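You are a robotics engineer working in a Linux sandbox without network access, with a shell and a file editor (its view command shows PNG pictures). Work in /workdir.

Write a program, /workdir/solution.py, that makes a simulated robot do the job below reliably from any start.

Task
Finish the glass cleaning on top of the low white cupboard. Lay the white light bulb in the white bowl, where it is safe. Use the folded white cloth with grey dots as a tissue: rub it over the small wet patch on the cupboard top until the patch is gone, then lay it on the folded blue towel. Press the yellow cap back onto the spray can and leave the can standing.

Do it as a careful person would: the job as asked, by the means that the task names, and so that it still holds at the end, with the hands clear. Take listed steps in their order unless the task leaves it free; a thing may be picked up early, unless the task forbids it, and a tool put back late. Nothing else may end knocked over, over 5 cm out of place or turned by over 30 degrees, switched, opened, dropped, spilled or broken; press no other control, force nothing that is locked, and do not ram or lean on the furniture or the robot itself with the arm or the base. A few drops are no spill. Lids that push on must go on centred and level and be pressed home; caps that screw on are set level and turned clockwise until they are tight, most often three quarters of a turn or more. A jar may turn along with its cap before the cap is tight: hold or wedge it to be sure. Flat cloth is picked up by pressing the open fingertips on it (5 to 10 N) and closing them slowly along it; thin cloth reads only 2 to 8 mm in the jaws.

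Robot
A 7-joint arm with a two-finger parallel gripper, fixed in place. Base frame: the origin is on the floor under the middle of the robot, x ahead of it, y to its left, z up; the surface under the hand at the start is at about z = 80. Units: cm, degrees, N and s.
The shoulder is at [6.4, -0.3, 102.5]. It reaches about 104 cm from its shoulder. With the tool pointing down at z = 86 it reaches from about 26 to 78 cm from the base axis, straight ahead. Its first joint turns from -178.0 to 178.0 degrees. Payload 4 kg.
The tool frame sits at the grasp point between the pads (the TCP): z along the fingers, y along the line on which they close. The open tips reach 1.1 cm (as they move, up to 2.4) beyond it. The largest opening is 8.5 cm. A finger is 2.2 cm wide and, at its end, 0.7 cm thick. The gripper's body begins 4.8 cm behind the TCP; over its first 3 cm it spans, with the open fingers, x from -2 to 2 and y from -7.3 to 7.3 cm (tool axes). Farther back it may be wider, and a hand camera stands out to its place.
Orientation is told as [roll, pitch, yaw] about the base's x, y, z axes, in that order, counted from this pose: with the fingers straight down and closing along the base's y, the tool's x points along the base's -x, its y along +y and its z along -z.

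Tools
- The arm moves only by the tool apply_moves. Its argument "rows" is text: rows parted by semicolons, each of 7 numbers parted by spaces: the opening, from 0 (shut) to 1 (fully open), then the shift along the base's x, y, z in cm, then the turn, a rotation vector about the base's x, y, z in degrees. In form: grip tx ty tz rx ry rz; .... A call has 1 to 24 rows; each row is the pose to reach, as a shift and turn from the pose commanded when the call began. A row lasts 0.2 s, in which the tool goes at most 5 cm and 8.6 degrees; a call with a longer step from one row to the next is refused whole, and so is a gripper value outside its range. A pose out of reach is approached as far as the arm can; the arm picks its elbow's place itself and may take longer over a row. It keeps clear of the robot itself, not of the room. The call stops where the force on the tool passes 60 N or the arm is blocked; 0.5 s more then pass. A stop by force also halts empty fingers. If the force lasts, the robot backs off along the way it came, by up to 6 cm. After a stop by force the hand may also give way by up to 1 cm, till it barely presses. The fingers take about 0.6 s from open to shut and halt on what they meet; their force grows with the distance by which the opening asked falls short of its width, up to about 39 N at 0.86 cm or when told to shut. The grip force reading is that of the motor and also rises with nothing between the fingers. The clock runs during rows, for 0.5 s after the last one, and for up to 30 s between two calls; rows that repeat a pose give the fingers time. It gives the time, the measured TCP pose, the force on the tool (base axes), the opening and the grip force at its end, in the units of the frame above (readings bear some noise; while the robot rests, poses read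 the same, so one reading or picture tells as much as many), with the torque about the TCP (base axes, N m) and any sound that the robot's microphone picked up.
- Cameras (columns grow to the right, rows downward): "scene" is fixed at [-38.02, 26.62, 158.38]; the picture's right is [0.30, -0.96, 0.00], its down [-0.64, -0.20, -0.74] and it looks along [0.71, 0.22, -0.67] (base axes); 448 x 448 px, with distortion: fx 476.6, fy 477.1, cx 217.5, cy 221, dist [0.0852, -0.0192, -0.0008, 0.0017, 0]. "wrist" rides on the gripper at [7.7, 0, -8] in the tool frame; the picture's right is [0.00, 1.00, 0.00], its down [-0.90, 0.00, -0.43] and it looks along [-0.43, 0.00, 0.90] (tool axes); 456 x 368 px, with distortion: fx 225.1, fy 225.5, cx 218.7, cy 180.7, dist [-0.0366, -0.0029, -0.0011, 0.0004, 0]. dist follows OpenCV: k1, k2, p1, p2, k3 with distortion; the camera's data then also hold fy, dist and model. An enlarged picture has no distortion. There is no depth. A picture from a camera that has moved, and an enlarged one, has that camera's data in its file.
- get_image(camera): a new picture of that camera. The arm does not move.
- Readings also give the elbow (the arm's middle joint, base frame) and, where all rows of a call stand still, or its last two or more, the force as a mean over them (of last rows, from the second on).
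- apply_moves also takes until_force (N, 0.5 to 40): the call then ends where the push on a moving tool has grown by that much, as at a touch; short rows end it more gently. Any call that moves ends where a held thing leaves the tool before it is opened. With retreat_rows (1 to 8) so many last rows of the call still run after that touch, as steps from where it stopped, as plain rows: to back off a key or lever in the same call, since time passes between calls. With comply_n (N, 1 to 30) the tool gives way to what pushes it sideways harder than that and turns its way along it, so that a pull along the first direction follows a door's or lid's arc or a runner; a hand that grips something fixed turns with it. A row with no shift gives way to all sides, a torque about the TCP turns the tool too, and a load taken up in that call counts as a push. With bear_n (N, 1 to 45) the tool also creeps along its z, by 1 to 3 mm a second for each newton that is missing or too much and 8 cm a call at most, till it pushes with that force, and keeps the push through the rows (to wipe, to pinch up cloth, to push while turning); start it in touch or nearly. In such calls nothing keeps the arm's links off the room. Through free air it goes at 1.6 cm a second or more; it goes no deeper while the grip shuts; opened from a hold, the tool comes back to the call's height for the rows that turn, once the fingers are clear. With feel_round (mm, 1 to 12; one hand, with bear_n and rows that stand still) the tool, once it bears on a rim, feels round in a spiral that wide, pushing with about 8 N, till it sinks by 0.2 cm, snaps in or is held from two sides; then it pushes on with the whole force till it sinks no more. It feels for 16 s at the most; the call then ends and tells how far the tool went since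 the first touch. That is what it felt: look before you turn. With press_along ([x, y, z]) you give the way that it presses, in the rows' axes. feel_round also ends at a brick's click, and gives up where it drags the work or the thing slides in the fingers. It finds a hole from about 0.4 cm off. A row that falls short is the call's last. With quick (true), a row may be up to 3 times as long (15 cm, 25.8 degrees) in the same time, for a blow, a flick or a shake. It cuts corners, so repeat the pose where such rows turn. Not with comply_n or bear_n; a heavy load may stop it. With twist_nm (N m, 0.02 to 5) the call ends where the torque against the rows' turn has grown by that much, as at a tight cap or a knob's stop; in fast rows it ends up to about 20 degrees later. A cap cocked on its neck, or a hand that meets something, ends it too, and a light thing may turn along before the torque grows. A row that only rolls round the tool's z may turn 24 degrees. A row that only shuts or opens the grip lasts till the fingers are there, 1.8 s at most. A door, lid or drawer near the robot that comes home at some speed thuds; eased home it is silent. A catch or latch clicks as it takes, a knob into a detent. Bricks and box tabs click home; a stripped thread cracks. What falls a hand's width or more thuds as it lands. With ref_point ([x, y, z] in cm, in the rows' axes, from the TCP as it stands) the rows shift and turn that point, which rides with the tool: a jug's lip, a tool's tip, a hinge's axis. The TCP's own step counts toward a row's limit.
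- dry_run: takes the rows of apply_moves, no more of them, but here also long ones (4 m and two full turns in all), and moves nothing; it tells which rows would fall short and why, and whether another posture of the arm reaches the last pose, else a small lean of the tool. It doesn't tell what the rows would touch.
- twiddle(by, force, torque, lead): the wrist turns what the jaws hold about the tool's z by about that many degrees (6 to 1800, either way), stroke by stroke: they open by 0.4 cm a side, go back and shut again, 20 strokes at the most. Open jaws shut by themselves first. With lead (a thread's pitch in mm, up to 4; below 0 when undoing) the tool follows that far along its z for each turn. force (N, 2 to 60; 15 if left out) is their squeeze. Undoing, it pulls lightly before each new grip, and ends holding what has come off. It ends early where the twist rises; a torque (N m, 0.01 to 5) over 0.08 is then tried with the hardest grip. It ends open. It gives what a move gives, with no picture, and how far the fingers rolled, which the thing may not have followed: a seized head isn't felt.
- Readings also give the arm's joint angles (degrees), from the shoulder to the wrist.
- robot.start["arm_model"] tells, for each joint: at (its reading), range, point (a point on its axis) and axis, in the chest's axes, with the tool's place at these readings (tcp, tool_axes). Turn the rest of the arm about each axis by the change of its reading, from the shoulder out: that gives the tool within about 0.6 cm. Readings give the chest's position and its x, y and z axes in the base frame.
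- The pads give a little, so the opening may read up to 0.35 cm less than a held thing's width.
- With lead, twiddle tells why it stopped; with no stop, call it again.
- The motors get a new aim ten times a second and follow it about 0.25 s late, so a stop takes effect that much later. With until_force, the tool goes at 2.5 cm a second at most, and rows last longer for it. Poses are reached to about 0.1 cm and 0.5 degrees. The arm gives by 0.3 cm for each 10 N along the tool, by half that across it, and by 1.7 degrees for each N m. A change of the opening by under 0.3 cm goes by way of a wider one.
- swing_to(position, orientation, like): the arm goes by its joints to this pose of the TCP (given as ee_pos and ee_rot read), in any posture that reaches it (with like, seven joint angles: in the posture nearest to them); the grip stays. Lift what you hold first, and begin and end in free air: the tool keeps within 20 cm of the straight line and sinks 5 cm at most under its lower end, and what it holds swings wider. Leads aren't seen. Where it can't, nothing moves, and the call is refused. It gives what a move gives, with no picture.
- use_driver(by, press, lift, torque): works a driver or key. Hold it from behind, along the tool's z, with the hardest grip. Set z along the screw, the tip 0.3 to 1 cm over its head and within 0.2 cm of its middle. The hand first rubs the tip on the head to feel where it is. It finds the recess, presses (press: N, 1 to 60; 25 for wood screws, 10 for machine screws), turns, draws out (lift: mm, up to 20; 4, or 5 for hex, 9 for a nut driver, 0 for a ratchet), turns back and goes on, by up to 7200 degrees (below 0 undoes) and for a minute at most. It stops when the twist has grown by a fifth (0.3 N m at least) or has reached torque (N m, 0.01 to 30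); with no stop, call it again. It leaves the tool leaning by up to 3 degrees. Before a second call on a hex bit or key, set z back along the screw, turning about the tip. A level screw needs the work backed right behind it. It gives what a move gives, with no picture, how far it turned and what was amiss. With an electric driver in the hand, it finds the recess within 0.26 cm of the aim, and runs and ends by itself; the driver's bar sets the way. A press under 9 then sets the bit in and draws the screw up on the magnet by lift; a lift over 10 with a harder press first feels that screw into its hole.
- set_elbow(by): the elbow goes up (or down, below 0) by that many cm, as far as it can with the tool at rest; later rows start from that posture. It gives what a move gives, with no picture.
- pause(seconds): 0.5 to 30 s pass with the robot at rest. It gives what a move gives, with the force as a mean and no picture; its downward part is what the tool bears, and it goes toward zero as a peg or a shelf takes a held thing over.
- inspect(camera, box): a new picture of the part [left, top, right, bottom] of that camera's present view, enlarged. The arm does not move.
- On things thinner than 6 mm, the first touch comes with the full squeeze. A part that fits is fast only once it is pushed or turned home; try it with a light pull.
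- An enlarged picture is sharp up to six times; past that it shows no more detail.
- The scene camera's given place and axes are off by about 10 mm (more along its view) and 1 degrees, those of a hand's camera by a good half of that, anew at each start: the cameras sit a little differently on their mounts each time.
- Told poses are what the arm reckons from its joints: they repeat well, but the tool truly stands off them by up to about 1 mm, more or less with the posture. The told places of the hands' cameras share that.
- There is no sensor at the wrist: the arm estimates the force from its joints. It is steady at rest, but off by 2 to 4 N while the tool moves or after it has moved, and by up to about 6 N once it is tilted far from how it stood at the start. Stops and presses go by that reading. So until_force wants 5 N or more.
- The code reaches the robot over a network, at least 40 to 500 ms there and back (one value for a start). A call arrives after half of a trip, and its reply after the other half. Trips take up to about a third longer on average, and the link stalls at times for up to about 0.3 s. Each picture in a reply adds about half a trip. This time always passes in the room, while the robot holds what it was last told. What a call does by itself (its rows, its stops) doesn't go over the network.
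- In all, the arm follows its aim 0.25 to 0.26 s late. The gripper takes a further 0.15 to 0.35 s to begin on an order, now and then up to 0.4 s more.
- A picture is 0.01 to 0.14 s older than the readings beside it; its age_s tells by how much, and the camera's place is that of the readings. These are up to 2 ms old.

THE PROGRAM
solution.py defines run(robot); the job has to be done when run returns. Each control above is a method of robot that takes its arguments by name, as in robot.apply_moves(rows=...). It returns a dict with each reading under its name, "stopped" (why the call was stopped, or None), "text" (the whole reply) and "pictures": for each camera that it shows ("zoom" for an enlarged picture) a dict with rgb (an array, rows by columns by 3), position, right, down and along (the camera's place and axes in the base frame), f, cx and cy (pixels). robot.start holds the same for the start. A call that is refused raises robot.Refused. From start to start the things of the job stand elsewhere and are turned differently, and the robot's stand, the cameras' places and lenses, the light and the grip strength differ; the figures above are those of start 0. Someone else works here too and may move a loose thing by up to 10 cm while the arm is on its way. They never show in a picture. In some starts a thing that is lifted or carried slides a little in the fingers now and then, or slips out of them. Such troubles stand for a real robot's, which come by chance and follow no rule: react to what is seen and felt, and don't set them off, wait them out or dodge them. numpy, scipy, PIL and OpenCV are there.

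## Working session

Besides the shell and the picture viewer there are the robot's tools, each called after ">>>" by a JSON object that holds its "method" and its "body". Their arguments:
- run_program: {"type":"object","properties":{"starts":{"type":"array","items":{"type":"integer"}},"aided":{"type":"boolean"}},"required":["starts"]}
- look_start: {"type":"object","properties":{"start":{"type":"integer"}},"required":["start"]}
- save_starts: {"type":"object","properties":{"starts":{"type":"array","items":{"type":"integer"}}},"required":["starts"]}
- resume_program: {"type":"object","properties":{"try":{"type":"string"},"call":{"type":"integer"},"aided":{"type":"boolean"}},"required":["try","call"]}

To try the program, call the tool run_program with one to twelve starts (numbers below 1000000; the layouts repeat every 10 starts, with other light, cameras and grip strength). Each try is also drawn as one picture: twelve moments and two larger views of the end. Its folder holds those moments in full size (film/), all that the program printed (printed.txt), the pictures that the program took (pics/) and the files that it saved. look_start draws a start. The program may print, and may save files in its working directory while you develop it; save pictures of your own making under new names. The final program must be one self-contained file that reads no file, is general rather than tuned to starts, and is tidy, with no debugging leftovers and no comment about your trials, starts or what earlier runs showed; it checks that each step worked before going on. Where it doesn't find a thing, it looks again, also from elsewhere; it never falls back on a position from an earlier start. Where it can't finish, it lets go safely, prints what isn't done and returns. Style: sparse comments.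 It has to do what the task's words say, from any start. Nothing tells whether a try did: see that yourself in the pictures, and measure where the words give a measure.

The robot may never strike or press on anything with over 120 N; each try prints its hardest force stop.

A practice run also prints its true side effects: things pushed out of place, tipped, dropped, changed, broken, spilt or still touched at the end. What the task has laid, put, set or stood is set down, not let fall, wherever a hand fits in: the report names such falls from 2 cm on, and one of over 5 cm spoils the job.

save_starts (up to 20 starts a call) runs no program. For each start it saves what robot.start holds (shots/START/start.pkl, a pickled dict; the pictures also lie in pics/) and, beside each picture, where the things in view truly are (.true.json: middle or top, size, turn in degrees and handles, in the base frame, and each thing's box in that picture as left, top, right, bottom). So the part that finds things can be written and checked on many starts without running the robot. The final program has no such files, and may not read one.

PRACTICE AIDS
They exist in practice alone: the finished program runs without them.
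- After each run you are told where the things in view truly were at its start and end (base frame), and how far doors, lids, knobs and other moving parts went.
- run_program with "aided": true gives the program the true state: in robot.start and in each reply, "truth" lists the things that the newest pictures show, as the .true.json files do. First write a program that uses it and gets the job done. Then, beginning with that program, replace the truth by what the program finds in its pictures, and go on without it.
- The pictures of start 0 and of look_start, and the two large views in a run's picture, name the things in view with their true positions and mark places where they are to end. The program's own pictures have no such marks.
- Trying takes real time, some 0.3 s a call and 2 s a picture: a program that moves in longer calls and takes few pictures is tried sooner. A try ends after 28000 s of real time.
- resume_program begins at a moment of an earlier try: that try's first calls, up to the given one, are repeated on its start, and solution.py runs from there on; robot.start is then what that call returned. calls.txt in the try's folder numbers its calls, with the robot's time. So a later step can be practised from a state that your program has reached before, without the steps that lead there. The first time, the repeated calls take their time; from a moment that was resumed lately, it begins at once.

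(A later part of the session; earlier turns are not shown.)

```bash
cd /workdir && cat dev/p1_base.py
```

```text
"""Finish the glass cleaning: bulb into the bowl, wipe the patch, cloth onto the towel, cap onto the can.

Lengths are in cm, angles in degrees, positions in the robot's base frame.
"""
import itertools
import re

import cv2
import numpy as np
from scipy import ndimage
from scipy.optimize import least_squares
from scipy.spatial.transform import Rotation

UP = np.array([0.0, 0.0, 1.0])
TOOL_DOWN = np.diag([-1.0, 1.0, -1.0])
CAMERA_AT = np.array([7.7, 0.0, -8.0])
OPEN = 8.5
MAST, MAST_HEAD = np.array([-7.0, 17.5, 0.0]), np.array([-4.0, 17.5, 153.0])

# Sizes of the things. Profiles are (distance along the axis, radius).
TOP_Z, TOP_DEPTH, TOP_LENGTH, DOOR = 80.0, 42.0, 80.0, 2.0
GLOBE, BULB_SLOPE = 2.9, 14.0
BULB = np.array([(3.15, 0.0), (2.75, 1.15), (2.0, 2.15), (1.0, 2.76), (0.0, 2.9), (-1.0, 2.82), (-1.7, 2.6),
                 (-2.8, 2.1), (-4.0, 1.7), (-5.0, 1.5), (-5.3, 1.3), (-7.1, 1.3), (-7.6, 0.0)])
BOWL = np.array([(1.1, 0.0), (1.15, 3.5), (2.2, 5.7), (3.7, 7.2), (5.6, 8.4), (8.0, 9.0)])
BOWL_RADIUS, BOWL_HEIGHT = 9.5, 8.0
CAN_RADIUS, CAN_HEIGHT, CAN_BAND, CAN_SEAT = 2.8, 19.5, (15.7, 16.35), 16.4
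CAP_RADIUS, CAP_HEIGHT = 2.85, 5.2
CLOTH_HALF, CLOTH_THICK, CLOTH_HANG, CLOTH_GAP, DRAPE = 8.2, 2.0, 14.0, 7.0, 13.0
TOWEL_HALF, TOWEL_HEIGHT = np.array([12.0, 9.0]), 5.6


class Failure(Exception):
    pass


def unit(v):
    v = np.asarray(v, float)
    return v / np.maximum(np.linalg.norm(v, axis=-1, keepdims=True), 1e-9)


def norm(v):
    return np.linalg.norm(v, axis=-1)


def heading(degrees):
    a = np.radians(degrees)
    return np.stack([np.cos(a), np.sin(a), np.zeros_like(a)], -1)


def bearing(v):
    return np.degrees(np.arctan2(v[..., 1], v[..., 0]))


def angle(a, b):
    return np.degrees(np.arccos(np.clip((unit(a) * unit(b)).sum(-1), -1, 1)))


def at_height(p, z):
    p = np.array(p, float)
    p[..., 2] = z
    return p


def flat(v):
    return at_height(v, 0.0)


def turn(axis, degrees):
    return Rotation.from_rotvec(np.asarray(axis) * np.radians(np.asarray(degrees))[..., None]).as_matrix()


def leaning(toward, tilt, spin=0.0):
    """Tool axes with the fingers tilted from the vertical toward a bearing, the camera on that side."""
    toward, tilt, spin = np.broadcast_arrays(toward, tilt, spin)
    return turn(heading(toward - 90.0), tilt) @ turn(UP, toward + 180.0 + spin) @ TOOL_DOWN


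def grid(*axes):
    return np.array(list(itertools.product(*axes)), float).T


def between(start, goal, fractions):
    (p, rot), (q, end) = start, goal
    f = np.asarray(fractions, float)[:, None]
    swing = Rotation.from_matrix(end @ rot.T).as_rotvec()
    return p + f * (q - p), Rotation.from_rotvec(f * swing).as_matrix() @ rot


def angle_between(rot, other):
    return np.degrees(Rotation.from_matrix(rot @ other.T).magnitude())


def trace(poses, step, degrees):
    """Evenly spaced poses along the straight legs between the given ones, without the first."""
    legs = []
    for a, b in zip(poses, poses[1:]):
        n = max(1, int(np.ceil(max(norm(b[0] - a[0]) / step, angle_between(a[1], b[1]) / degrees))))
        legs.append(between(a, b, np.arange(1, n + 1) / n))
    return np.concatenate([leg[0] for leg in legs]), np.concatenate([leg[1] for leg in legs])


def cross_axes(axis):
    helper = np.where(np.abs(axis[..., 2:]) < 0.9, UP, [1.0, 0.0, 0.0])
    first = unit(np.cross(helper, axis))
    return first, np.cross(axis, first)


def ring(count):
    return heading(np.arange(count) * 360.0 / count)


def square(half, per_side):
    along = np.linspace(-half, half, per_side + 1)[:-1]
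    side = np.stack([along, np.full(per_side, -half), np.zeros(per_side)], -1)
    return np.concatenate([side @ turn(UP, 90.0 * k).T for k in range(4)])


def askew(degrees):
    """The smallest turn that does the same to a square."""
    return (degrees + 45.0) % 90.0 - 45.0


def lifts(*heights):
    return [(height * UP, 0.0) for height in heights]


def revolved(centre, axis, profile, count=10):
    a, b = cross_axes(axis)
    round_ = ring(count)[:, :2] @ np.array([a, b])
    return np.concatenate([centre + s * axis + r * round_ for s, r in profile])


def finger_reach(width):
    """How far the fingertips stand beyond the TCP at this opening."""
    return -3.3 + np.sqrt(5.7 ** 2 - (width / 2 - 0.6) ** 2)


def finger_boxes(width):
    y, tip = width / 2, finger_reach(width)
    return [((-1.1, 1.1), (y, y + 0.7), (tip - 3.8, tip)),
            ((-0.8, 0.8), (y + 0.7, y + 1.3), (tip - 3.8, tip - 0.7)),
            ((-1.7, 1.7), (y, y + 1.9), (tip - 5.2, tip - 3.8)),
            ((-1.9, 1.9), (min(y, 1.0), y + 3.05), (tip - 6.5, tip - 4.7))]


def hand_points(width):
    """Points on the outside of the gripper, its camera and the wrist, in the tool frame."""
    boxes = finger_boxes(width)
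    boxes[3] = (boxes[3][0], (width / 2 + 0.5, boxes[3][1][1]), boxes[3][2])
    boxes += [((-2.0, 2.0), (0.0, 4.0), (-10.0, -4.8)),
              ((-1.0, 1.0), (4.0, max(6.3, width / 2 + 3.0)), (-9.8, -6.0)),
              ((6.2, 9.7), (0.0, 1.5), (-11.8, -8.0)),
              ((3.5, 7.6), (0.0, 4.7), (-16.5, -13.2)),
              ((-5.5, -3.2), (0.0, 2.0), (-12.0, -8.2))]
    points = []
    for box in boxes:
        sides = [np.linspace(lo, hi, int(np.ceil((hi - lo) / 2.3)) + 1) for lo, hi in box]
        half = grid(*sides).T
        points += [half, half * [1, -1, 1]]
    wrist = [(-z, 3.9 if z < 22 else 5.0) for z in np.arange(10.0, 36.0, 2.5)]
    return np.concatenate(points + [revolved(np.zeros(3), UP, wrist, 12)])
```

```bash
cd /workdir && cat dev/p3_plan.py
```

```text
class Top:
    """The cupboard top: u runs from the front edge to the wall, v from the right end to the left."""

    def __init__(self, corner, angle):
        self.corner, self.angle = flat(corner), angle
        self.axes = np.array([heading(angle), heading(angle + 90.0), UP])

    def place(self, u, v, z=TOP_Z):
        return self.corner + np.stack(np.broadcast_arrays(u, v, z), -1) @ self.axes

    def local(self, p):
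        return (p - self.corner) @ self.axes.T

    def margin(self, p):
        u, v = self.local(p)[..., 0], self.local(p)[..., 1]
        return np.minimum(np.minimum(u, TOP_DEPTH - u), np.minimum(v, TOP_LENGTH - v))


def outside(*excess):
    """Signed distance from a box or a cylinder, given how far a point exceeds each of its bounds."""
    excess = np.stack(excess)
    return np.sqrt((np.maximum(excess, 0) ** 2).sum(0)) + np.minimum(excess.max(0), 0)


def distance_to(name, thing, p):
    d = p - thing.at
    r, z = norm(d[..., :2]), p[..., 2] - TOP_Z
    if name == "can":
        return outside(r - CAN_RADIUS, z - CAN_HEIGHT)
    if name == "cap":
        along = d @ thing.axis
        return outside(norm(d - along[..., None] * thing.axis) - CAP_RADIUS, np.abs(along) - CAP_HEIGHT / 2)
    if name == "bulb":
        along = np.clip(d @ thing.axis, -6.3, 0.0)
        return norm(d - along[..., None] * thing.axis) - np.interp(along, [-6.3, -4.0, 0.0], [1.4, 1.6, GLOBE])
    if name == "bowl":
        fine = np.linspace(0, len(BOWL) - 1, 21)
        wall = np.stack([np.interp(fine, np.arange(len(BOWL)), column) for column in BOWL.T], -1)
        gap = outside(r - BOWL_RADIUS, z - BOWL_HEIGHT)
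        hollow = (r < BOWL[-1, 1]) & (z < 16) & (z > np.interp(r, BOWL[:, 1], BOWL[:, 0]))
        gap[hollow] = np.hypot(z[hollow, None] - wall[:, 0], r[hollow, None] - wall[:, 1]).min(-1)
        return gap
    half, height = (TOWEL_HALF, TOWEL_HEIGHT) if name == "towel" else ((CLOTH_HALF, CLOTH_HALF), CLOTH_THICK)
    across = np.cross(UP, thing.axis)
    return outside(np.abs(d @ thing.axis) - half[0], np.abs(d @ across) - half[1], z - height)


class World:
    """Where things were last seen, and how near a pose of the hand comes to them."""

    def __init__(self, start):
        model = start["arm_model"]
        joints = np.array(model["point"]) + start["chest position"]
        self.shoulder = joints[1]
        self.upper_arm, self.forearm = norm(joints[3] - joints[1]), norm(joints[5] - joints[3])
        self.hand = norm(np.array(model["tcp"]) - model["point"][5])
        self.top = None
        self.things = {}

    def outward(self, p):
        return bearing(p - self.shoulder)

    def gaps(self, at, rot, shape, skip=()):
        """The least distance from each obstacle, for each of several poses."""
        p = at[:, None] + shape @ np.swapaxes(rot, 1, 2)
        gaps = {"robot": outside(norm((p - self.shoulder)[..., :2]) - 10.0, p[..., 2] - 110.0)}
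        if self.top is None:
            gaps["top"] = p[..., 2] - TOP_Z - CAN_HEIGHT
        else:
            u, v, z = np.moveaxis(self.top.local(p), -1, 0)
            middle = np.abs(v - TOP_LENGTH / 2)
            gaps["top"] = outside(-u, middle - TOP_LENGTH / 2, z - TOP_Z)
            gaps["handles"] = outside(-u - 4.5, middle - 8.0, z - TOP_Z + 5.0)
            gaps["wall"] = np.minimum(TOP_DEPTH + 0.8 - u, TOP_LENGTH + 16.0 - v)
            gaps["rack"] = outside(-u, v + 2.0, z - TOP_Z - 4.0)
            for name, thing in self.things.items():
                if name not in skip and name != "patch":
                    gaps[name] = distance_to(name, thing, p)
        return {name: gap.min(1) for name, gap in gaps.items() if name not in skip}

    def clearance(self, at, rot, shape, skip=()):
        return np.min(list(self.gaps(at, rot, shape, skip).values()), 0)

    def spare(self, at, rot):
        """Room left, roughly in cm, in the arm's reach, in its wrist joints and from the mast, with the elbow up."""
        fingers = rot[..., 2]
        wrist = at - self.hand * fingers
        length, along = norm(wrist - self.shoulder), unit(wrist - self.shoulder)
        lift = unit(UP - along * along[..., 2:])
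        cosine = np.clip((self.forearm ** 2 + length ** 2 - self.upper_arm ** 2) / (2 * self.forearm * length), -1, 1)
        forearm = along * cosine[..., None] - lift * np.sqrt(1 - cosine ** 2)[..., None]
        elbow, hinge = wrist - self.forearm * forearm, unit(np.cross(fingers, forearm))
        twist, bend, roll = angle(hinge, np.cross(along, lift)), angle(forearm, fingers), angle(hinge, rot[..., 1])
        links = np.array([a + part * (b - a) for a, b in ((self.shoulder, elbow), (elbow, wrist), (wrist, at))
                          for part in (0.25, 0.5, 0.75, 1.0)])
        head = np.maximum(np.abs(links - MAST_HEAD) - [0.0, 4.5, 0.0], 0)
        return np.min([self.upper_arm + self.forearm - 1.0 - length, length - 26.5,
                       norm(flat(wrist - self.shoulder)) - 15.0,
                       norm(flat(links - MAST)).min(0) - 9.5, norm(head).min(0) - 13.5,
                       (112.0 - bend) / 4, (bend - 10.0) / 4, (150.0 - roll) / 4, (150.0 - twist) / 4], 0)

    def route(self, start, goal, shape, skip=(), keep_low=0.0, room=2.5):
        """The shortest clear way found from one pose to another, over two way points at most."""
        rng = np.random.default_rng(0)
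        ways = [[start, goal]]
        for _ in range(700):
            size = rng.choice([4.0, 9.0, 16.0, 26.0])
            fractions = np.sort(rng.choice([0.0, 0.0, 0.25, 0.5, 0.75, 1.0, 1.0], rng.choice([1, 2])))
            at, rot = between(start, goal, fractions)
            back = -heading(self.outward(at))
            shift = rng.uniform([0, -0.2, -0.6], [1, 1, 0.6], (len(at), 3)) * size
            at = at + shift[:, :1] * UP + shift[:, 1:2] * back + shift[:, 2:] * np.cross(UP, back)
            ways.append([start, *zip(at, rot), goal])

        def length(way):
            at = np.array([pose[0] for pose in way])
            return norm(np.diff(at, axis=0)).sum() + keep_low * at[:, 2].max()

        ends = np.array([start[0], goal[0]]), np.array([start[1], goal[1]])
        end_gaps = self.gaps(*ends, shape, skip)
        least_spare = min(0.5, self.spare(*ends).min() - 0.3)
        for way in sorted(ways, key=length):
            at, rot = trace(way, 2.0, 7.0)
            if self.spare(at, rot).min() < least_spare:
                continue
            gaps = self.gaps(at, rot, shape, skip)
            slack = 0.15 * norm(at[:, None] - ends[0]) - 0.15
            if all((gaps[name] >= np.minimum(room, (end_gaps[name] + slack).min(1))).all() for name in gaps):
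                return way
        return None


class Arm:
    def __init__(self, robot):
        self.robot = robot
        self.opening = 1.0
        self.heard = ""
        self.take(robot.start)

    def take(self, reply):
        self.reply = reply
        self.at = np.array(reply["ee_pos"], float)
        self.rot = Rotation.from_euler("xyz", reply["ee_rot"], degrees=True).as_matrix() @ TOOL_DOWN
        self.width = reply["gripper_width"]
        self.force = np.array(reply["wrist_force"], float)
        self.heard += str(reply.get("heard") or "")
        return reply["stopped"]

    @property
    def pose(self):
        return self.at, self.rot

    def send(self, at, rot, openings=None, **options):
        """Passes through the given poses; returns why the robot stopped, if it did."""
        openings = np.full(len(at), self.opening) if openings is None else openings
        origin = self.pose
        for first in range(0, len(at), 24):
            part = slice(first, first + 24)
            turns = Rotation.from_matrix(rot[part] @ origin[1].T).as_rotvec(degrees=True)
            rows = np.column_stack([openings[part], at[part] - origin[0], turns])
            text = "; ".join(" ".join(f"{value:.3f}" for value in row) for row in rows)
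            self.opening = float(rows[-1, 0])
            stopped = self.take(self.robot.apply_moves(rows=text, **options))
            if stopped:
                return stopped
            origin = at[part][-1], rot[part][-1]
        return None

    def follow(self, way, step=3.0, degrees=7.0, **options):
        at, rot = trace(way, step, degrees)
        return self.send(np.concatenate([at, at[-1:]]), np.concatenate([rot, rot[-1:]]), **options)

    def reaches(self, at, rot, within=1.0):
        return norm(self.at - at) < within and angle_between(self.rot, rot) < 4.0

    def swing(self, at, rot, like):
        orientation = Rotation.from_matrix(rot @ TOOL_DOWN.T).as_euler("xyz", degrees=True)
        return self.take(self.robot.swing_to(position=at.tolist(), orientation=orientation.tolist(), like=like))

    def raise_elbow(self):
        return self.take(self.robot.set_elbow(by=30.0))

    def line(self, at, rot=None, step=2.0, **options):
        return self.follow([self.pose, (at, self.rot if rot is None else rot)], step, **options)

    def hold(self, rows, openings=None, **options):
        return self.send(np.array([self.at] * rows), np.array([self.rot] * rows), openings, **options)

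    def grip(self, width, rows=1):
        openings = np.linspace(self.opening, np.clip(width / OPEN, 0, 1), rows + 1)[1:]
        return self.hold(rows + 1, np.append(openings, openings[-1]))
```

```bash
cd /workdir && cat dev/p4_job.py
```

```text
class Job:
    def __init__(self, robot):
        self.robot = robot
        self.arm = Arm(robot)
        self.world = World(robot.start)
        self.things = self.world.things

    # Moving and looking

    def travel(self, at, rot, load=None, skip=(), step=4.0, keep_low=0.0):
        arm = self.arm
        shape = hand_points(max(arm.width, arm.opening * OPEN) if load is None else arm.width)
        if load is not None:
            shape = np.concatenate([shape, load])
        for _ in range(3):
            way = self.world.route(arm.pose, (at, rot), shape, skip, keep_low)
            if way is None:
                raise Failure("found no clear way for the arm")
            stopped = arm.follow(way, step)
            if arm.reaches(at, rot):
                return
            if stopped and (load is not None or "left the tool" not in stopped):
                raise Failure(stopped)
            arm.raise_elbow()
        raise Failure("the arm does not get there")

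    def choose(self, cost, at, rot, shape, room, skip=(), moves=(((0.0, 0.0, 0.0), 0.0),)):
        """The cheapest of the poses that is within reach and clear after each move (shift, turn about the vertical)."""
        shifts, turns = np.array([move[0] for move in moves]), turn(UP, np.array([move[1] for move in moves]))
        at, rot = at[:, None] + shifts, turns @ rot[:, None]
        fine = self.world.spare(at, rot).min(1) > 0.6
        for k in np.flatnonzero(fine)[np.argsort(cost[fine], kind="stable")]:
            if self.world.clearance(at[k], rot[k], shape, skip).min() >= room:
                return k
        raise Failure("found no pose that is clear and within reach")

    def pose_above(self, target, height, side=0.0):
        """Has the wrist camera over a point, with the point well clear of the fingers in its picture."""
        back, tilt, swing, extra = grid([4, 8, 12, 17, 23, 30], [20, 28, 36, 44, 52], [0, -20, 20, -40, 40], [0, 4, 9])
        toward = self.world.outward(target) + swing + side
        rot = leaning(toward, tilt)
        at = target + (height + extra)[:, None] * UP - back[:, None] * heading(toward) - rot @ CAMERA_AT
        above_centre = np.degrees(np.arctan2(back, height + extra)) - (tilt - 25.6)
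        cost = back + extra + 0.15 * np.abs(swing) + 0.5 * np.abs(above_centre - 10.0)
        k = self.choose(cost, at, rot, hand_points(OPEN), 3.0)
        return at[k], rot[k]

    def go_above(self, target, height, side=0.0):
        self.travel(*self.pose_above(target, height, side))

    def find(self, name, height=26.0):
        """Looks at a thing from above where it was last seen, then from elsewhere."""
        for side in (0.0, -35.0, 35.0):
            if name in self.things:
                self.go_above(self.things[name].at, height, side)
                if self.look(name):
                    return self.things[name]
            self.survey()
        raise Failure(f"cannot find the {name}")

    def survey(self):
        spots = self.world.top.place(20.0, np.array([24.0, 58.0]))
        for spot in sorted(spots, key=lambda spot: norm(spot - self.arm.at)):
            self.go_above(spot, 42.0)
            self.look()

    def look_out(self, toward):
        """Swings the unwound arm to where the wrist camera looks down from high up."""
        rot = leaning(toward, 33.0)
        at = at_height(self.world.shoulder + 42.0 * heading(toward), TOP_Z + 50.0) - rot @ CAMERA_AT
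        self.arm.swing(at, rot, [float(toward), -5.0, 0.0, 85.0, 0.0, 65.0, 0.0])

    def begin(self):
        self.find_top()
        self.survey()

    def approach(self, name, plan, tolerance):
        """Goes to the stand-off pose of a plan until the thing is seen from there where the plan had it."""
        for _ in range(5):
            before = self.things[name]
            at, rot, back, width = plan()
            if abs(self.arm.width - width) > 0.3:
                self.arm.grip(width)
            self.travel(at + back, rot)
            if not self.look(name):
                self.find(name)
            elif norm(self.things[name].at - before.at) < tolerance and self.things[name].axis @ before.axis > 0.98:
                return at + self.things[name].at - before.at, rot, back, width
        raise Failure(f"the {name} is not where it was seen")

    def close_in(self, at, rot):
        for _ in range(2):
            self.arm.line(at, rot, 0.5, until_force=8.0)
            if self.arm.reaches(at, rot, 0.4):
                return
        if not self.arm.reaches(at, rot, 0.8):
            raise Failure("the hand met something")

    def withdraw(self, shift):
        """A short straight move of the empty hand, which letting go of a thing may interrupt."""
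        goal = self.arm.at + shift, self.arm.rot
        for _ in range(3):
            if "left the tool" not in (self.arm.line(*goal) or ""):
                return

    # The bulb

    def plan_bulb_grip(self):
        bulb, world = self.things["bulb"], self.world
        swing, tilt, spin = grid([0, -15, 15, -30, 30, -50, 50, -75, 75], np.arange(0, 61, 5), np.arange(-120, 121, 10))
        rot = leaning(world.outward(bulb.at) + swing, tilt, spin)
        skew = np.degrees(np.arcsin(np.abs(rot[:, :, 1] @ bulb.axis)))
        keep = (skew < 24.0) & (world.spare(bulb.at, rot) > 0.8)
        rot, cost = rot[keep], (0.02 * skew + 0.0005 * tilt ** 2 + 0.003 * np.abs(spin))[keep]
        best = None
        for short, width in ((0.2, OPEN), (0.6, OPEN), (0.2, 7.4), (0.6, 7.4)):
            at = bulb.at - short * rot[:, :, 2]
            gaps = world.gaps(at, rot, np.concatenate([hand_points(width), hand_points(2 * GLOBE)]), ("bulb",))
            under = gaps.pop("top")
            room = np.min(list(gaps.values()), 0)
            score = np.minimum(room, 2.0) + 1.5 * np.minimum(under, 0.7) - cost - 0.5 * short - 0.4 * (OPEN - width)
            score[(room < 0.4) | (under < 0.15)] = -np.inf
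            for k in np.argsort(-score)[:25]:
                if np.isinf(score[k]) or best and score[k] <= best[0]:
                    break
                back = -10.0 * rot[k, :, 2]
                way = at[k] + np.array([0.3, 0.6, 1.0])[:, None] * back
                clear = world.clearance(way, rot[[k] * 3], hand_points(width), ("bulb",))
                if (clear > [0.5, 1.0, 1.5]).all() and world.spare(way, rot[k]).min() > 0.6:
                    best = score[k], (at[k], rot[k], back, width)
        if best is None:
            raise Failure("found no way to grip the bulb")
        return best[1]

    def plan_bulb_rest(self, centre, axis):
        """A pose that rests the held bulb in the bowl; its centre and axis are given in the tool frame."""
        bowl, world = self.things["bowl"], self.world
        swing, tilt, spin = grid(np.arange(-90, 91, 15), np.arange(0, 49, 8), np.arange(-120, 121, 15))
        rot = leaning(world.outward(bowl.at) + swing, tilt, spin)
        slope = np.degrees(np.arcsin((rot @ axis)[:, 2]))
        keep = np.abs(slope - 5.0) < max(16.0, np.abs(slope - 5.0).min() + 5.0)
        rot, tilt, slope = rot[keep], tilt[keep], slope[keep]
        at = bowl.at + 1.7 * unit(flat(rot @ axis)) - rot @ centre
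        body = at[:, None] + revolved(centre, axis, BULB, 12) @ np.swapaxes(rot, 1, 2) - bowl.at
        at[:, 2] += (np.interp(norm(body[..., :2]), BOWL[:, 1], BOWL[:, 0]) - body[..., 2]).max(1)
        room = world.clearance(at, rot, hand_points(7.2), ("bulb",))
        turning = np.array([angle_between(r, self.arm.rot) for r in rot])
        cost = 0.02 * np.abs(slope - 5.0) + 0.004 * turning - np.minimum(room, 1.6)
        k = self.choose(cost, at, rot, hand_points(7.2), 0.3, ("bulb",), lifts(0, 5, 10))
        return at[k], rot[k]

    def bulb_in_bowl(self):
        return norm(flat(self.things["bulb"].at - self.things["bowl"].at)) < 6.0

    def stow_bulb(self):
        arm = self.arm
        self.find("bulb", 22.0)
        if self.bulb_in_bowl():
            return
        at, rot, back, _ = self.approach("bulb", self.plan_bulb_grip, 0.6)
        bulb = self.things["bulb"]
        arm.follow([arm.pose, (at + 0.4 * back, rot)], 2.0)
        self.close_in(at, rot)
        arm.grip(2 * GLOBE - 0.9, 3)
        if not 5.0 < arm.width < 6.2:
            raise Failure("missed the bulb")
        centre = (bulb.at - arm.at) @ arm.rot * [1, 0, 1]
        axis = bulb.axis @ arm.rot
        load = revolved(centre, axis, BULB)
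        arm.line(arm.at + 1.5 * UP + 0.1 * back, step=0.7)
        for _ in range(4):
            bowl = self.things["bowl"]
            at, rot = self.plan_bulb_rest(centre, axis)
            self.travel(at + 9.0 * UP, rot, load, ("bulb",), 2.5, 1.0)
            self.look("bowl")
            if norm(self.things["bowl"].at - bowl.at) < 1.0:
                break
        at = at + self.things["bowl"].at - bowl.at
        arm.line(at + 2.0 * UP, rot)
        arm.line(at - 0.5 * UP, rot, 0.3, until_force=5.0)
        arm.grip(7.2, 2)
        self.things["bulb"] = Thing(arm.at + arm.rot @ centre, arm.rot @ axis)
        arm.line(arm.at + 9.0 * UP)
        arm.grip(OPEN)
        self.find("bulb", 22.0)
        if not self.bulb_in_bowl():
            raise Failure("the bulb is not in the bowl")

    # The cloth

    def cloth_room(self, centres, yaws):
        """How far the cloth, lying at each of these places, stays from the other things."""
        outline = square(CLOTH_HALF, 6) + 1.0 * UP
        return self.world.clearance(at_height(centres, TOP_Z), turn(UP, yaws), outline, ("cloth", "top", "handles"))

    def press_cloth(self, spot, strokes, step, spin=0.0):
        """Bears on the cloth with both fingertips in line with the first stroke, and makes the strokes."""
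        arm, width = self.arm, 5.6
        side, tilt, flip = grid([-90, 90, -60, 60, -120, 120], [0, 12, 24, 36], [0, 180])
        rot = leaning(bearing(strokes[0]) + side - spin / 2, tilt, flip)
        lift = finger_reach(width) * np.cos(np.radians(tilt)) + 1.1 * np.sin(np.radians(tilt))
        at = at_height(spot, TOP_Z + CLOTH_THICK) + lift[:, None] * UP
        cost = tilt + np.abs(np.abs(side) - 90) + 0.05 * np.array([angle_between(r, arm.rot) for r in rot])
        moves = [(4.0 * UP, 0.0), (0.0 * UP, 0.0)] + [(stroke, spin) for stroke in strokes]
        k = self.choose(cost, at, rot, hand_points(width), 1.2, ("cloth",), moves)
        at, rot = at[k], rot[k]
        arm.opening = width / OPEN
        self.travel(at + 3.0 * UP, rot)
        arm.line(at + 0.4 * UP, rot, 1.0)
        pressing = dict(bear_n=9.0, press_along=[0, 0, -1])
        arm.hold(6, **pressing)
        path, rots = trace([(arm.at + shift, turn(UP, by) @ rot) for shift, by in moves[1:]], step, 4.0)
        done = 0
        for _ in range(len(path) // 24 + 4):
            part = slice(done, done + 24)
            stopped = arm.send(at_height(path[part], arm.at[2]), rots[part], **pressing)
            if stopped and "left the tool" not in stopped:
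                break
            done += int(re.search(r"row (\d+)", stopped + " row 24")[1]) if stopped else 24
            if done >= len(path):
                break
        self.withdraw(4.0 * UP)
        arm.opening = 1.0

    def drag_cloth(self, goal, yaw=None):
        """One drag toward a place, round what is in the way. The cloth lags behind the fingers."""
        cloth, top = self.things["cloth"], self.world.top
        now = bearing(cloth.axis)
        spin = 0.0 if yaw is None else askew(yaw - now)
        start, end = (cloth.at, turn(UP, now)), (at_height(goal, cloth.at[2]), turn(UP, now + spin))
        best = None
        for via in [None, *top.place(*grid(np.arange(6.0, 31.0, 3.0), np.arange(38.0, 73.0, 4.0)), cloth.at[2])]:
            way = [start, end] if via is None else [start, (via, start[1]), end]
            at, rot = trace(way, 2.0, 10.0)
            cost = norm(np.diff([pose[0] for pose in way], axis=0)).sum() + 3.0 * len(way)
            cost += 10.0 * np.maximum(1.2 - self.cloth_room(at, bearing(rot[:, :, 0])), 0).sum()
            if (best is None or cost < best[0]) and (via is None or norm(via - cloth.at) > 4.0):
                best = cost, way
        target, spin = best[1][1][0], spin * (len(best[1]) == 2)
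        length, along = min(norm(target - cloth.at), 18.0), unit(target - cloth.at)
        stroke = 1.2 * length + 0.3
        behind = min(max(0.1 * stroke, stroke + 5.0 - self.distance_to_edge(cloth.at, along)), 3.5)
        self.press_cloth(cloth.at - behind * along, [stroke * along], 0.5, 1.3 * spin)
        self.things["cloth"] = Thing(cloth.at + length * along, heading(now + spin))

    def distance_to_edge(self, start, along):
        steps = np.arange(0.0, 100.0, 0.25)
        return steps[np.argmax(self.world.top.margin(start + steps[:, None] * along) < 0)]

    def slide_cloth(self, goal, tolerance):
        for _ in range(6):
            cloth = self.find("cloth", 28.0)
            if norm(flat(goal - cloth.at)) < tolerance:
                return cloth
            self.drag_cloth(goal)
        raise Failure("the cloth does not follow")

    def rub(self, patch):
        """Rubs the cloth to and fro over the patch, where and how it has the most room."""
        top, yaw = self.world.top, bearing(self.things["cloth"].axis)
        u, v, way = grid(np.arange(-4, 5), np.arange(-4, 5), top.angle + np.array([90, 60, 120, 30, 150, 0]))
        centres, along = patch.at + np.outer(u, top.axes[0]) + np.outer(v, top.axes[1]), 4.0 * heading(way)
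        room = np.min([self.cloth_room(centres + side * along, np.full(len(u), yaw)) for side in (-1, 1)], 0)
        room = np.min([room, top.margin(centres + along) - 4.0, top.margin(centres - along) - 4.0], 0)
        k = np.argmin(np.hypot(u, v) - 3.0 * np.minimum(room, 2.5))
        cloth = self.slide_cloth(centres[k], 2.0)
        self.press_cloth((cloth.at + patch.at) / 2, [along[k], -along[k]] * 4 + [0.0 * UP], 0.9)

    def wipe(self):
        top = self.world.top
        patch = self.find("patch", 28.0)
        for _ in range(4):
            self.rub(patch)
            aside = top.place(*grid(np.arange(7.0, 30.0, 2.0), np.arange(20.0, 72.0, 2.0)))
            aside = aside[norm(flat(aside - patch.at)) > 17.0]
            room = self.cloth_room(aside, np.full(len(aside), bearing(self.things["cloth"].axis)))
            cost = norm(aside - patch.at) + 0.5 * norm(aside - self.edge_spot()[0]) - 5.0 * np.minimum(room, 2.5)
            self.slide_cloth(aside[np.argmin(cost)], 3.5)
            self.go_above(patch.at, 28.0)
            if not self.look("patch"):
                return
        raise Failure("the patch does not go away")

    def edge_spot(self):
        """Where and how the cloth has a corner standing out over the front edge."""
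        top = self.world.top
        return top.place(4.4, 64.0), top.angle + 65.0

    def plan_cloth_grip(self, cloth):
        """A nearly level grip along the front edge on the corner that stands out; None if there is none."""
        top, world = self.world.top, self.world
        centre = top.local(cloth.at)
        u, v, swing, tilt = grid(np.arange(-3.6, -1.9, 0.4), centre[1] + np.arange(-9.0, 3.0, 0.75),
                                 [65, 75, 85], [64, 70, 76])
        at, rot = top.place(u, v, TOP_Z + 1.3), leaning(top.angle + swing, tilt, 90.0)
        pad = at[:, None] + grid([-1.1, 1.1], [0.0], [-0.6, 2.2]).T @ np.swapaxes(rot, 1, 2) - cloth.at
        inside = CLOTH_HALF - np.abs(pad @ np.array([cloth.axis, np.cross(UP, cloth.axis)]).T).max((1, 2))
        sweep = np.concatenate([hand_points(CLOTH_GAP), hand_points(2.0)])
        palm = sweep[sweep[:, 2] < -4.0]
        fine = (inside > 0.3) & (world.gaps(at, rot, palm)["cloth"] > 0.5)
        at, rot, cost = at[fine], rot[fine], (-np.minimum(inside, 1.6) - 0.02 * tilt)[fine]
        cost -= 1.5 * np.minimum(world.gaps(at, rot, sweep)["top"], 1.0) + 0.2 * np.minimum(world.spare(at, rot), 3.0)
        moves = [(0.0 * UP, 0.0), (-6.0 * top.axes[0], 0.0), (6.0 * UP + 3.0 * top.axes[0], 0.0)]
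        try:
            k = self.choose(cost, at, rot, sweep, 0.6, ("cloth",), moves)
        except Failure:
            return None
        return at[k], rot[k]

    def take_cloth(self):
        arm, top = self.arm, self.world.top
        for _ in range(8):
            cloth = self.find("cloth", 28.0)
            grip = self.plan_cloth_grip(cloth) if top.margin(cloth.at) < 8.0 else None
            if grip:
                break
            self.drag_cloth(*self.edge_spot())
        else:
            raise Failure("the cloth does not come to the edge")
        at, rot = grip
        arm.opening = CLOTH_GAP / OPEN
        self.travel(at - 6.0 * top.axes[0], rot)
        self.close_in(at, rot)
        arm.grip(0.0, 3)
        if not 1.2 < arm.width < 4.5:
            raise Failure("missed the cloth")
        return flat(cloth.at - arm.at)

    def plan_drape(self, gripped, spread):
        """The last pose of laying the cloth on the towel, and the way in which the cloth lies from the hand."""
        towel = self.things["towel"]
        swing = np.arange(-90.0, 91.0, 10.0)
        rot, ahead = turn(UP, swing) @ gripped, turn(UP, swing) @ spread
        at = at_height(towel.at, TOP_Z + TOWEL_HEIGHT + 3.5) - ahead
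        cost = -np.abs(unit(ahead) @ towel.axis) - 0.1 * np.minimum(self.world.spare(at, rot), 4.0)
        k = self.choose(cost, at, rot, hand_points(3.6), 1.0, ("cloth", "towel"), lifts(0, DRAPE))
        return at[k], rot[k], unit(ahead[k])

    def lay_cloth(self):
        arm, top = self.arm, self.world.top
        self.find("towel", 32.0)
        spread = self.take_cloth()
        gripped, inward = arm.rot, unit(spread)
        hanging = grid([-2, 4, 10], [-9, -4, 0, 4, 9], [0, -7, -CLOTH_HANG]).T
        load = hanging @ np.array([inward, np.cross(UP, inward), UP]) @ gripped
        arm.follow([arm.pose, (arm.at + 5.0 * UP + 1.0 * inward, gripped),
                    (arm.at + (CLOTH_HANG + 2.0) * UP + 7.0 * top.axes[0], gripped)], 1.5)
        at, rot, ahead = self.plan_drape(gripped, spread)
        self.travel(at + DRAPE * UP + 7.0 * ahead, rot, load, ("cloth",), 2.5, 1.0)
        self.look("towel")
        arm.follow([arm.pose, (at + 8.0 * UP + 6.5 * ahead, rot), (at + 1.0 * UP, rot)], 1.0)
        self.look("drape")
        arm.line(at - 1.5 * UP, rot, 0.3, until_force=5.0)
        arm.line(arm.at + 0.8 * UP)
        arm.grip(3.6)
        self.look("drape")
        self.withdraw(-7.0 * unit(ahead + flat(rot[:, 2])) + 1.0 * UP)
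        self.things["cloth"] = Thing(at_height(self.things["towel"].at, TOP_Z + TOWEL_HEIGHT), ahead)
        self.withdraw(6.0 * UP)
        arm.opening = 1.0
        self.find("cloth", 28.0)

    # The cap

    def plan_cap_grip(self):
        cap, can, world = self.things["cap"], self.things["can"], self.world
        shape = hand_points(OPEN)
        for tilt in (30.0, 36.0, 24.0, 42.0):
            swing, spin = grid([0, -15, 15, -30, 30, -50, 50, -70, 70], [0])
            try:
                self.plan_cap_seat(leaning(0.0, tilt), np.zeros(3))
                rot = leaning(world.outward(cap.at) + swing, tilt)
                at = np.array([cap.at + 0.3 * UP] * len(rot))
                cost = 0.01 * np.abs(swing) - np.minimum(world.clearance(at, rot, shape, ("cap", "top")), 2.5)
                k = self.choose(cost, at, rot, shape, 0.5, ("cap",), lifts(0, 4, 10))
                return at[k], rot[k], 6.0 * UP - 5.0 * rot[k, :, 2], OPEN
            except Failure:
                continue
        raise Failure("found no way to grip the cap")

    def plan_cap_seat(self, gripped, centre):
        """The pose that has the cap on the can, for a cap at this place in the tool, level as it was gripped."""
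        can = self.things["can"]
        swing = np.array([0.0, -15, 15, -30, 30, -50, 50])
        rot = turn(UP, self.world.outward(can.at) + swing - bearing(gripped[:, 0])) @ gripped
        at = at_height(can.at, TOP_Z + CAN_SEAT + CAP_HEIGHT / 2) - rot @ centre
        k = self.choose(np.abs(swing), at, rot, hand_points(OPEN), 1.0, ("cap", "can"), lifts(0, 5))
        return at[k], rot[k]

    def fit_cap(self):
        arm = self.arm
        self.find("cap", 22.0)
        at, rot, back, _ = self.approach("cap", self.plan_cap_grip, 0.6)
        cap = self.things["cap"]
        arm.line(at + 0.3 * back, rot)
        self.close_in(at, rot)
        arm.grip(2 * CAP_RADIUS - 1.1, 2)
        if not 5.2 < arm.width < 6.0:
            raise Failure("missed the cap")
        gripped, centre = arm.rot, (cap.at - arm.at) @ arm.rot * [1, 0, 1]
        load = revolved(centre, gripped[2], [(-2.6, CAP_RADIUS), (2.6, CAP_RADIUS)])
        self.look("cap")
        arm.line(arm.at + 2.0 * UP, step=1.0)
        for _ in range(4):
            can = self.things["can"]
            at, rot = self.plan_cap_seat(gripped, centre)
            self.travel(at + 5.0 * UP - 7.0 * unit(flat(rot[:, 0])), rot, load, ("cap",), 2.5)
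            self.look("can")
            if norm(self.things["can"].at - can.at) < 1.5:
                break
        at, rot = self.plan_cap_seat(gripped, centre)
        arm.line(at + 4.5 * UP, rot)
        arm.line(at + 2.5 * UP, rot, 1.0)
        arm.heard = ""
        arm.line(at - 1.0 * UP, rot, 0.3, until_force=6.0)
        arm.line(arm.at - 2.5 * UP, step=0.15, until_force=15.0)
        snapped = "snap" in arm.heard
        arm.line(arm.at + 0.8 * UP)
        arm.grip(OPEN)
        self.things["cap"] = Thing(arm.at + arm.rot @ centre, UP)
        arm.line(arm.at + 4.0 * UP - 6.0 * arm.rot[:, 2])
        self.look("cap")
        if not snapped:
            raise Failure("the cap did not snap on")
```

```bash
cd /workdir && cat dev/aided.py dev/aided_job.py tmp/t2.py; ls tmp runs
```

```text
import pickle, time, traceback
class Thing:
    def __init__(self, at, axis=UP):
        self.at, self.axis = np.array(at, float), np.array(axis, float)
NAMES = {'light bulb':'bulb','serving bowl':'bowl','folded cleaning cloth':'cloth','folded hand towel':'towel','furniture polish can':'can','lid':'cap'}
class Spy:
    def __init__(s, robot):
        s.r=robot; s.start=robot.start; s.Refused=robot.Refused; s.log=[]; s.calls=[]; s.tr={}; s.last=robot.start; s.tag=''; s.n=0; s.note(robot.start)
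    def note(s, r):
        for t in r.get('truth') or []:
            if t['name'] in NAMES:
                n=NAMES[t['name']]; o=s.tr.get(n)
                if o and norm(np.array(o['centre'])-t['centre'])>0.6 and norm(np.array(o['centre'])-s.last['ee_pos'])>13 and norm(np.array(t['centre'])-s.last['ee_pos'])>13:
                    print('  MOVED',n,o['centre'],o['yaw'],'->',t['centre'],t['yaw'],t['tilt'],'call',s.n,'hand',s.last['ee_pos'])
                s.tr[n]=t
    def __getattr__(s, name):
        def call(**kw):
            r=getattr(s.r,name)(**kw); s.n+=1
            if 'ee_pos' in r: s.last=r
            s.note(r)
            s.calls.append(dict(n=s.n,name=name,kw=kw,r={k:v for k,v in r.items() if k!='pictures'},tr=dict(s.tr)))
            if r.get('heard') or (r['stopped'] and 'as much as was asked' not in r['stopped'] and not('left the tool' in r['stopped'] and r['gripper_width']>5.5 and r['grip_force']<6)) or any('out of reach' in k for k in r): print('  call',s.n,r.get('heard'),(r['stopped'] or '')[:60],r.get('ee_pos'),[v for k,v in r.items() if 'out of reach' in k] or '')
            for pic in r['pictures'].values():
                s.log.append(dict(tag=s.tag,pic=pic,n=s.n,pos=np.array(s.last['ee_pos']),ee_rot=s.last['ee_rot'],w=s.last['gripper_width'],tr=dict(s.tr),truth=r.get('truth')))
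            return r
        return call
    def save(s):
        pickle.dump(dict(start=s.start,log=s.log,calls=s.calls),open('log.pkl','wb'))
def true_thing(n,t):
    c=np.array(t['centre'])
    if n=='bulb':
        h=heading(t['yaw']); return Thing(c+2.15*h, h*np.cos(np.radians(14))+UP*np.sin(np.radians(14)))
    if n=='cap': return Thing(c)
    if n in('can','bowl'): return Thing(at_height(c,80))
    return Thing(at_height(c,80 if n=='towel' else c[2]-1),heading(t['yaw']))
def true_top(tr):
    A=tr['towel']['yaw']+180; b=np.array(tr['bowl']['centre'])
    return Top(b-32.3*heading(A)-15*heading(A+90),A)
class Aided(Job):
    rubs=0
    def find_top(self):
        top=true_top(self.robot.tr)
        pic=self.robot.start['pictures']['scene']; aim=pic['position']+pic['along']*(80-pic['position'][2])/pic['along'][2]
        self.look_out(self.world.outward(aim))
        self.robot.tag='first'; self.robot.get_image(camera='wrist')
        self.world.top=top
        self.things['patch']=Thing(top.place(14.5,66))
    def rub(self,patch):
        self.rubs+=1; Job.rub(self,patch)
    def look(self,name=None):
        r=self.robot; r.tag=name or 'survey'
        if name=='drape':
            r.inspect(camera='scene',box=boxat(r.start['pictures']['scene'],self.things['towel'].at+6*UP,110)); return True
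        pic=r.get_image(camera='wrist')['pictures']['wrist']
        for n,t in r.tr.items(): self.things[n]=true_thing(n,t)
        if 'cap' not in self.things: self.things['cap']=Thing(self.world.top.place(32,36,82.6))
        if name in('bulb','cap','can'):
            th=self.things[name]; c=th.at-2.2*th.axis*(name=='bulb')+15*UP*(name=='can')
            z=(c-pic['position'])@pic['along']
            r.tag=name+'_zoom'; r.inspect(camera='wrist',box=boxat(pic,c,min(150,pic['f']*8/z)))
        return not(name=='patch' and self.rubs)
def boxat(pic,c,hw):
    d=c-pic['position']; z=d@pic['along']; u=pic['cx']+pic['f']*(d@pic['right'])/z; v=pic['cy']+pic['f']*(d@pic['down'])/z
    h,w=pic['rgb'].shape[:2]; u=np.clip(u,hw,w-hw); v=np.clip(v,hw,h-hw)
    return [int(u-hw),int(v-hw),int(u+hw),int(v+hw)]
def run(robot):
    robot=Spy(robot); job=Aided(robot)
    try:
        job.begin()
        for step in STEPS:
            try:
                getattr(job,step)(); print(step,'ok; call',robot.n,'t',robot.last['clock'])
            except Failure as e:
                print(step,'FAILED',e,'call',robot.n,job.arm.at,job.arm.width); traceback.print_exc(limit=-3)
                job.arm.grip(OPEN); job.arm.line(job.arm.at+6*UP-6*job.arm.rot[:,2])
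        top=job.world.top
        print({n:(top.local(np.array(t['centre'])).round(1).tolist(),t['tilt']) for n,t in robot.tr.items()})
    finally:
        robot.save()
STEPS=['stow_bulb','wipe','lay_cloth','fit_cap']
import pickle,json,time
exec(open('solution.py').read())
from types import SimpleNamespace as NS
np.set_printoptions(linewidth=200,suppress=True)
for s in (0,1,3,4,9):
    st=pickle.load(open(f'shots/{s}/start.pkl','rb')); st['truth']=json.load(open(f'shots/{s}/pics/000_scene.true.json'))['things']
    r=Spy(NS(start=st,Refused=Exception)); job=Aided(r); job.world.top=top=true_top(r.tr)
    for n,t in r.tr.items(): job.things[n]=true_thing(n,t)
    job.things['bulb']=Thing(job.things['bowl'].at+3*UP,heading(0.))
    print('layout',s)
    for du,dv,dy in ((0,0,0),(1,0,0),(2,0,0),(-1,0,0),(0,-4,0),(0,4,0),(0,0,-20),(0,0,20),(0,0,-35),(0,0,40)):
        c,yaw=job.edge_spot(); cl=job.things['cloth']=Thing(c+du*top.axes[0]+dv*top.axes[1],heading(yaw+dy))
        t0=time.time(); g=job.plan_cloth_grip(cl)
        if g is None: print('  ',du,dv,dy,None); continue
        at,rot=g; sp=flat(cl.at-at); a2,r2,ah=job.plan_drape(rot,sp)
        print('  ',du,dv,dy,top.local(at).round(1),'swing %.0f tilt %.0f'%(bearing(rot[:,2])-top.angle,angle(rot[:,2],-UP)),job.world.spare(at,rot).round(1),'| drape',top.local(a2).round(1),'swing %.0f ahead %.0f'%(bearing(r2[:,2])-top.angle,bearing(ah)-top.angle),job.world.spare(a2,r2).round(1),round(time.time()-t0,1))
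        if (du,dv,dy)==(0,0,0):
            p=job.pose_above(cl.at,28.); w=job.world.route(p,(at-6*top.axes[0],rot),hand_points(7.)); print('      way',w and [top.local(q).round(0).tolist() for q,_ in w],round(time.time()-t0,1))
runs:
002_start0
003_start0
003_start9
004_start6
005_start0
006_start0
007_start0
008_start6
009_start6
010_start6
011_start6
012_start6
013_start7
014_start20
014_start27
014_start29
015_start6

tmp:
a.png
calls.py
hand.py
m_scene_0.png
m_scene_10.png
m_wrist_0.png
m_wrist_10.png
mast.py
mast2.py
ml.py
mont.py
prof.py
rect.py
t2.py
t3.py
t_plan.py
```

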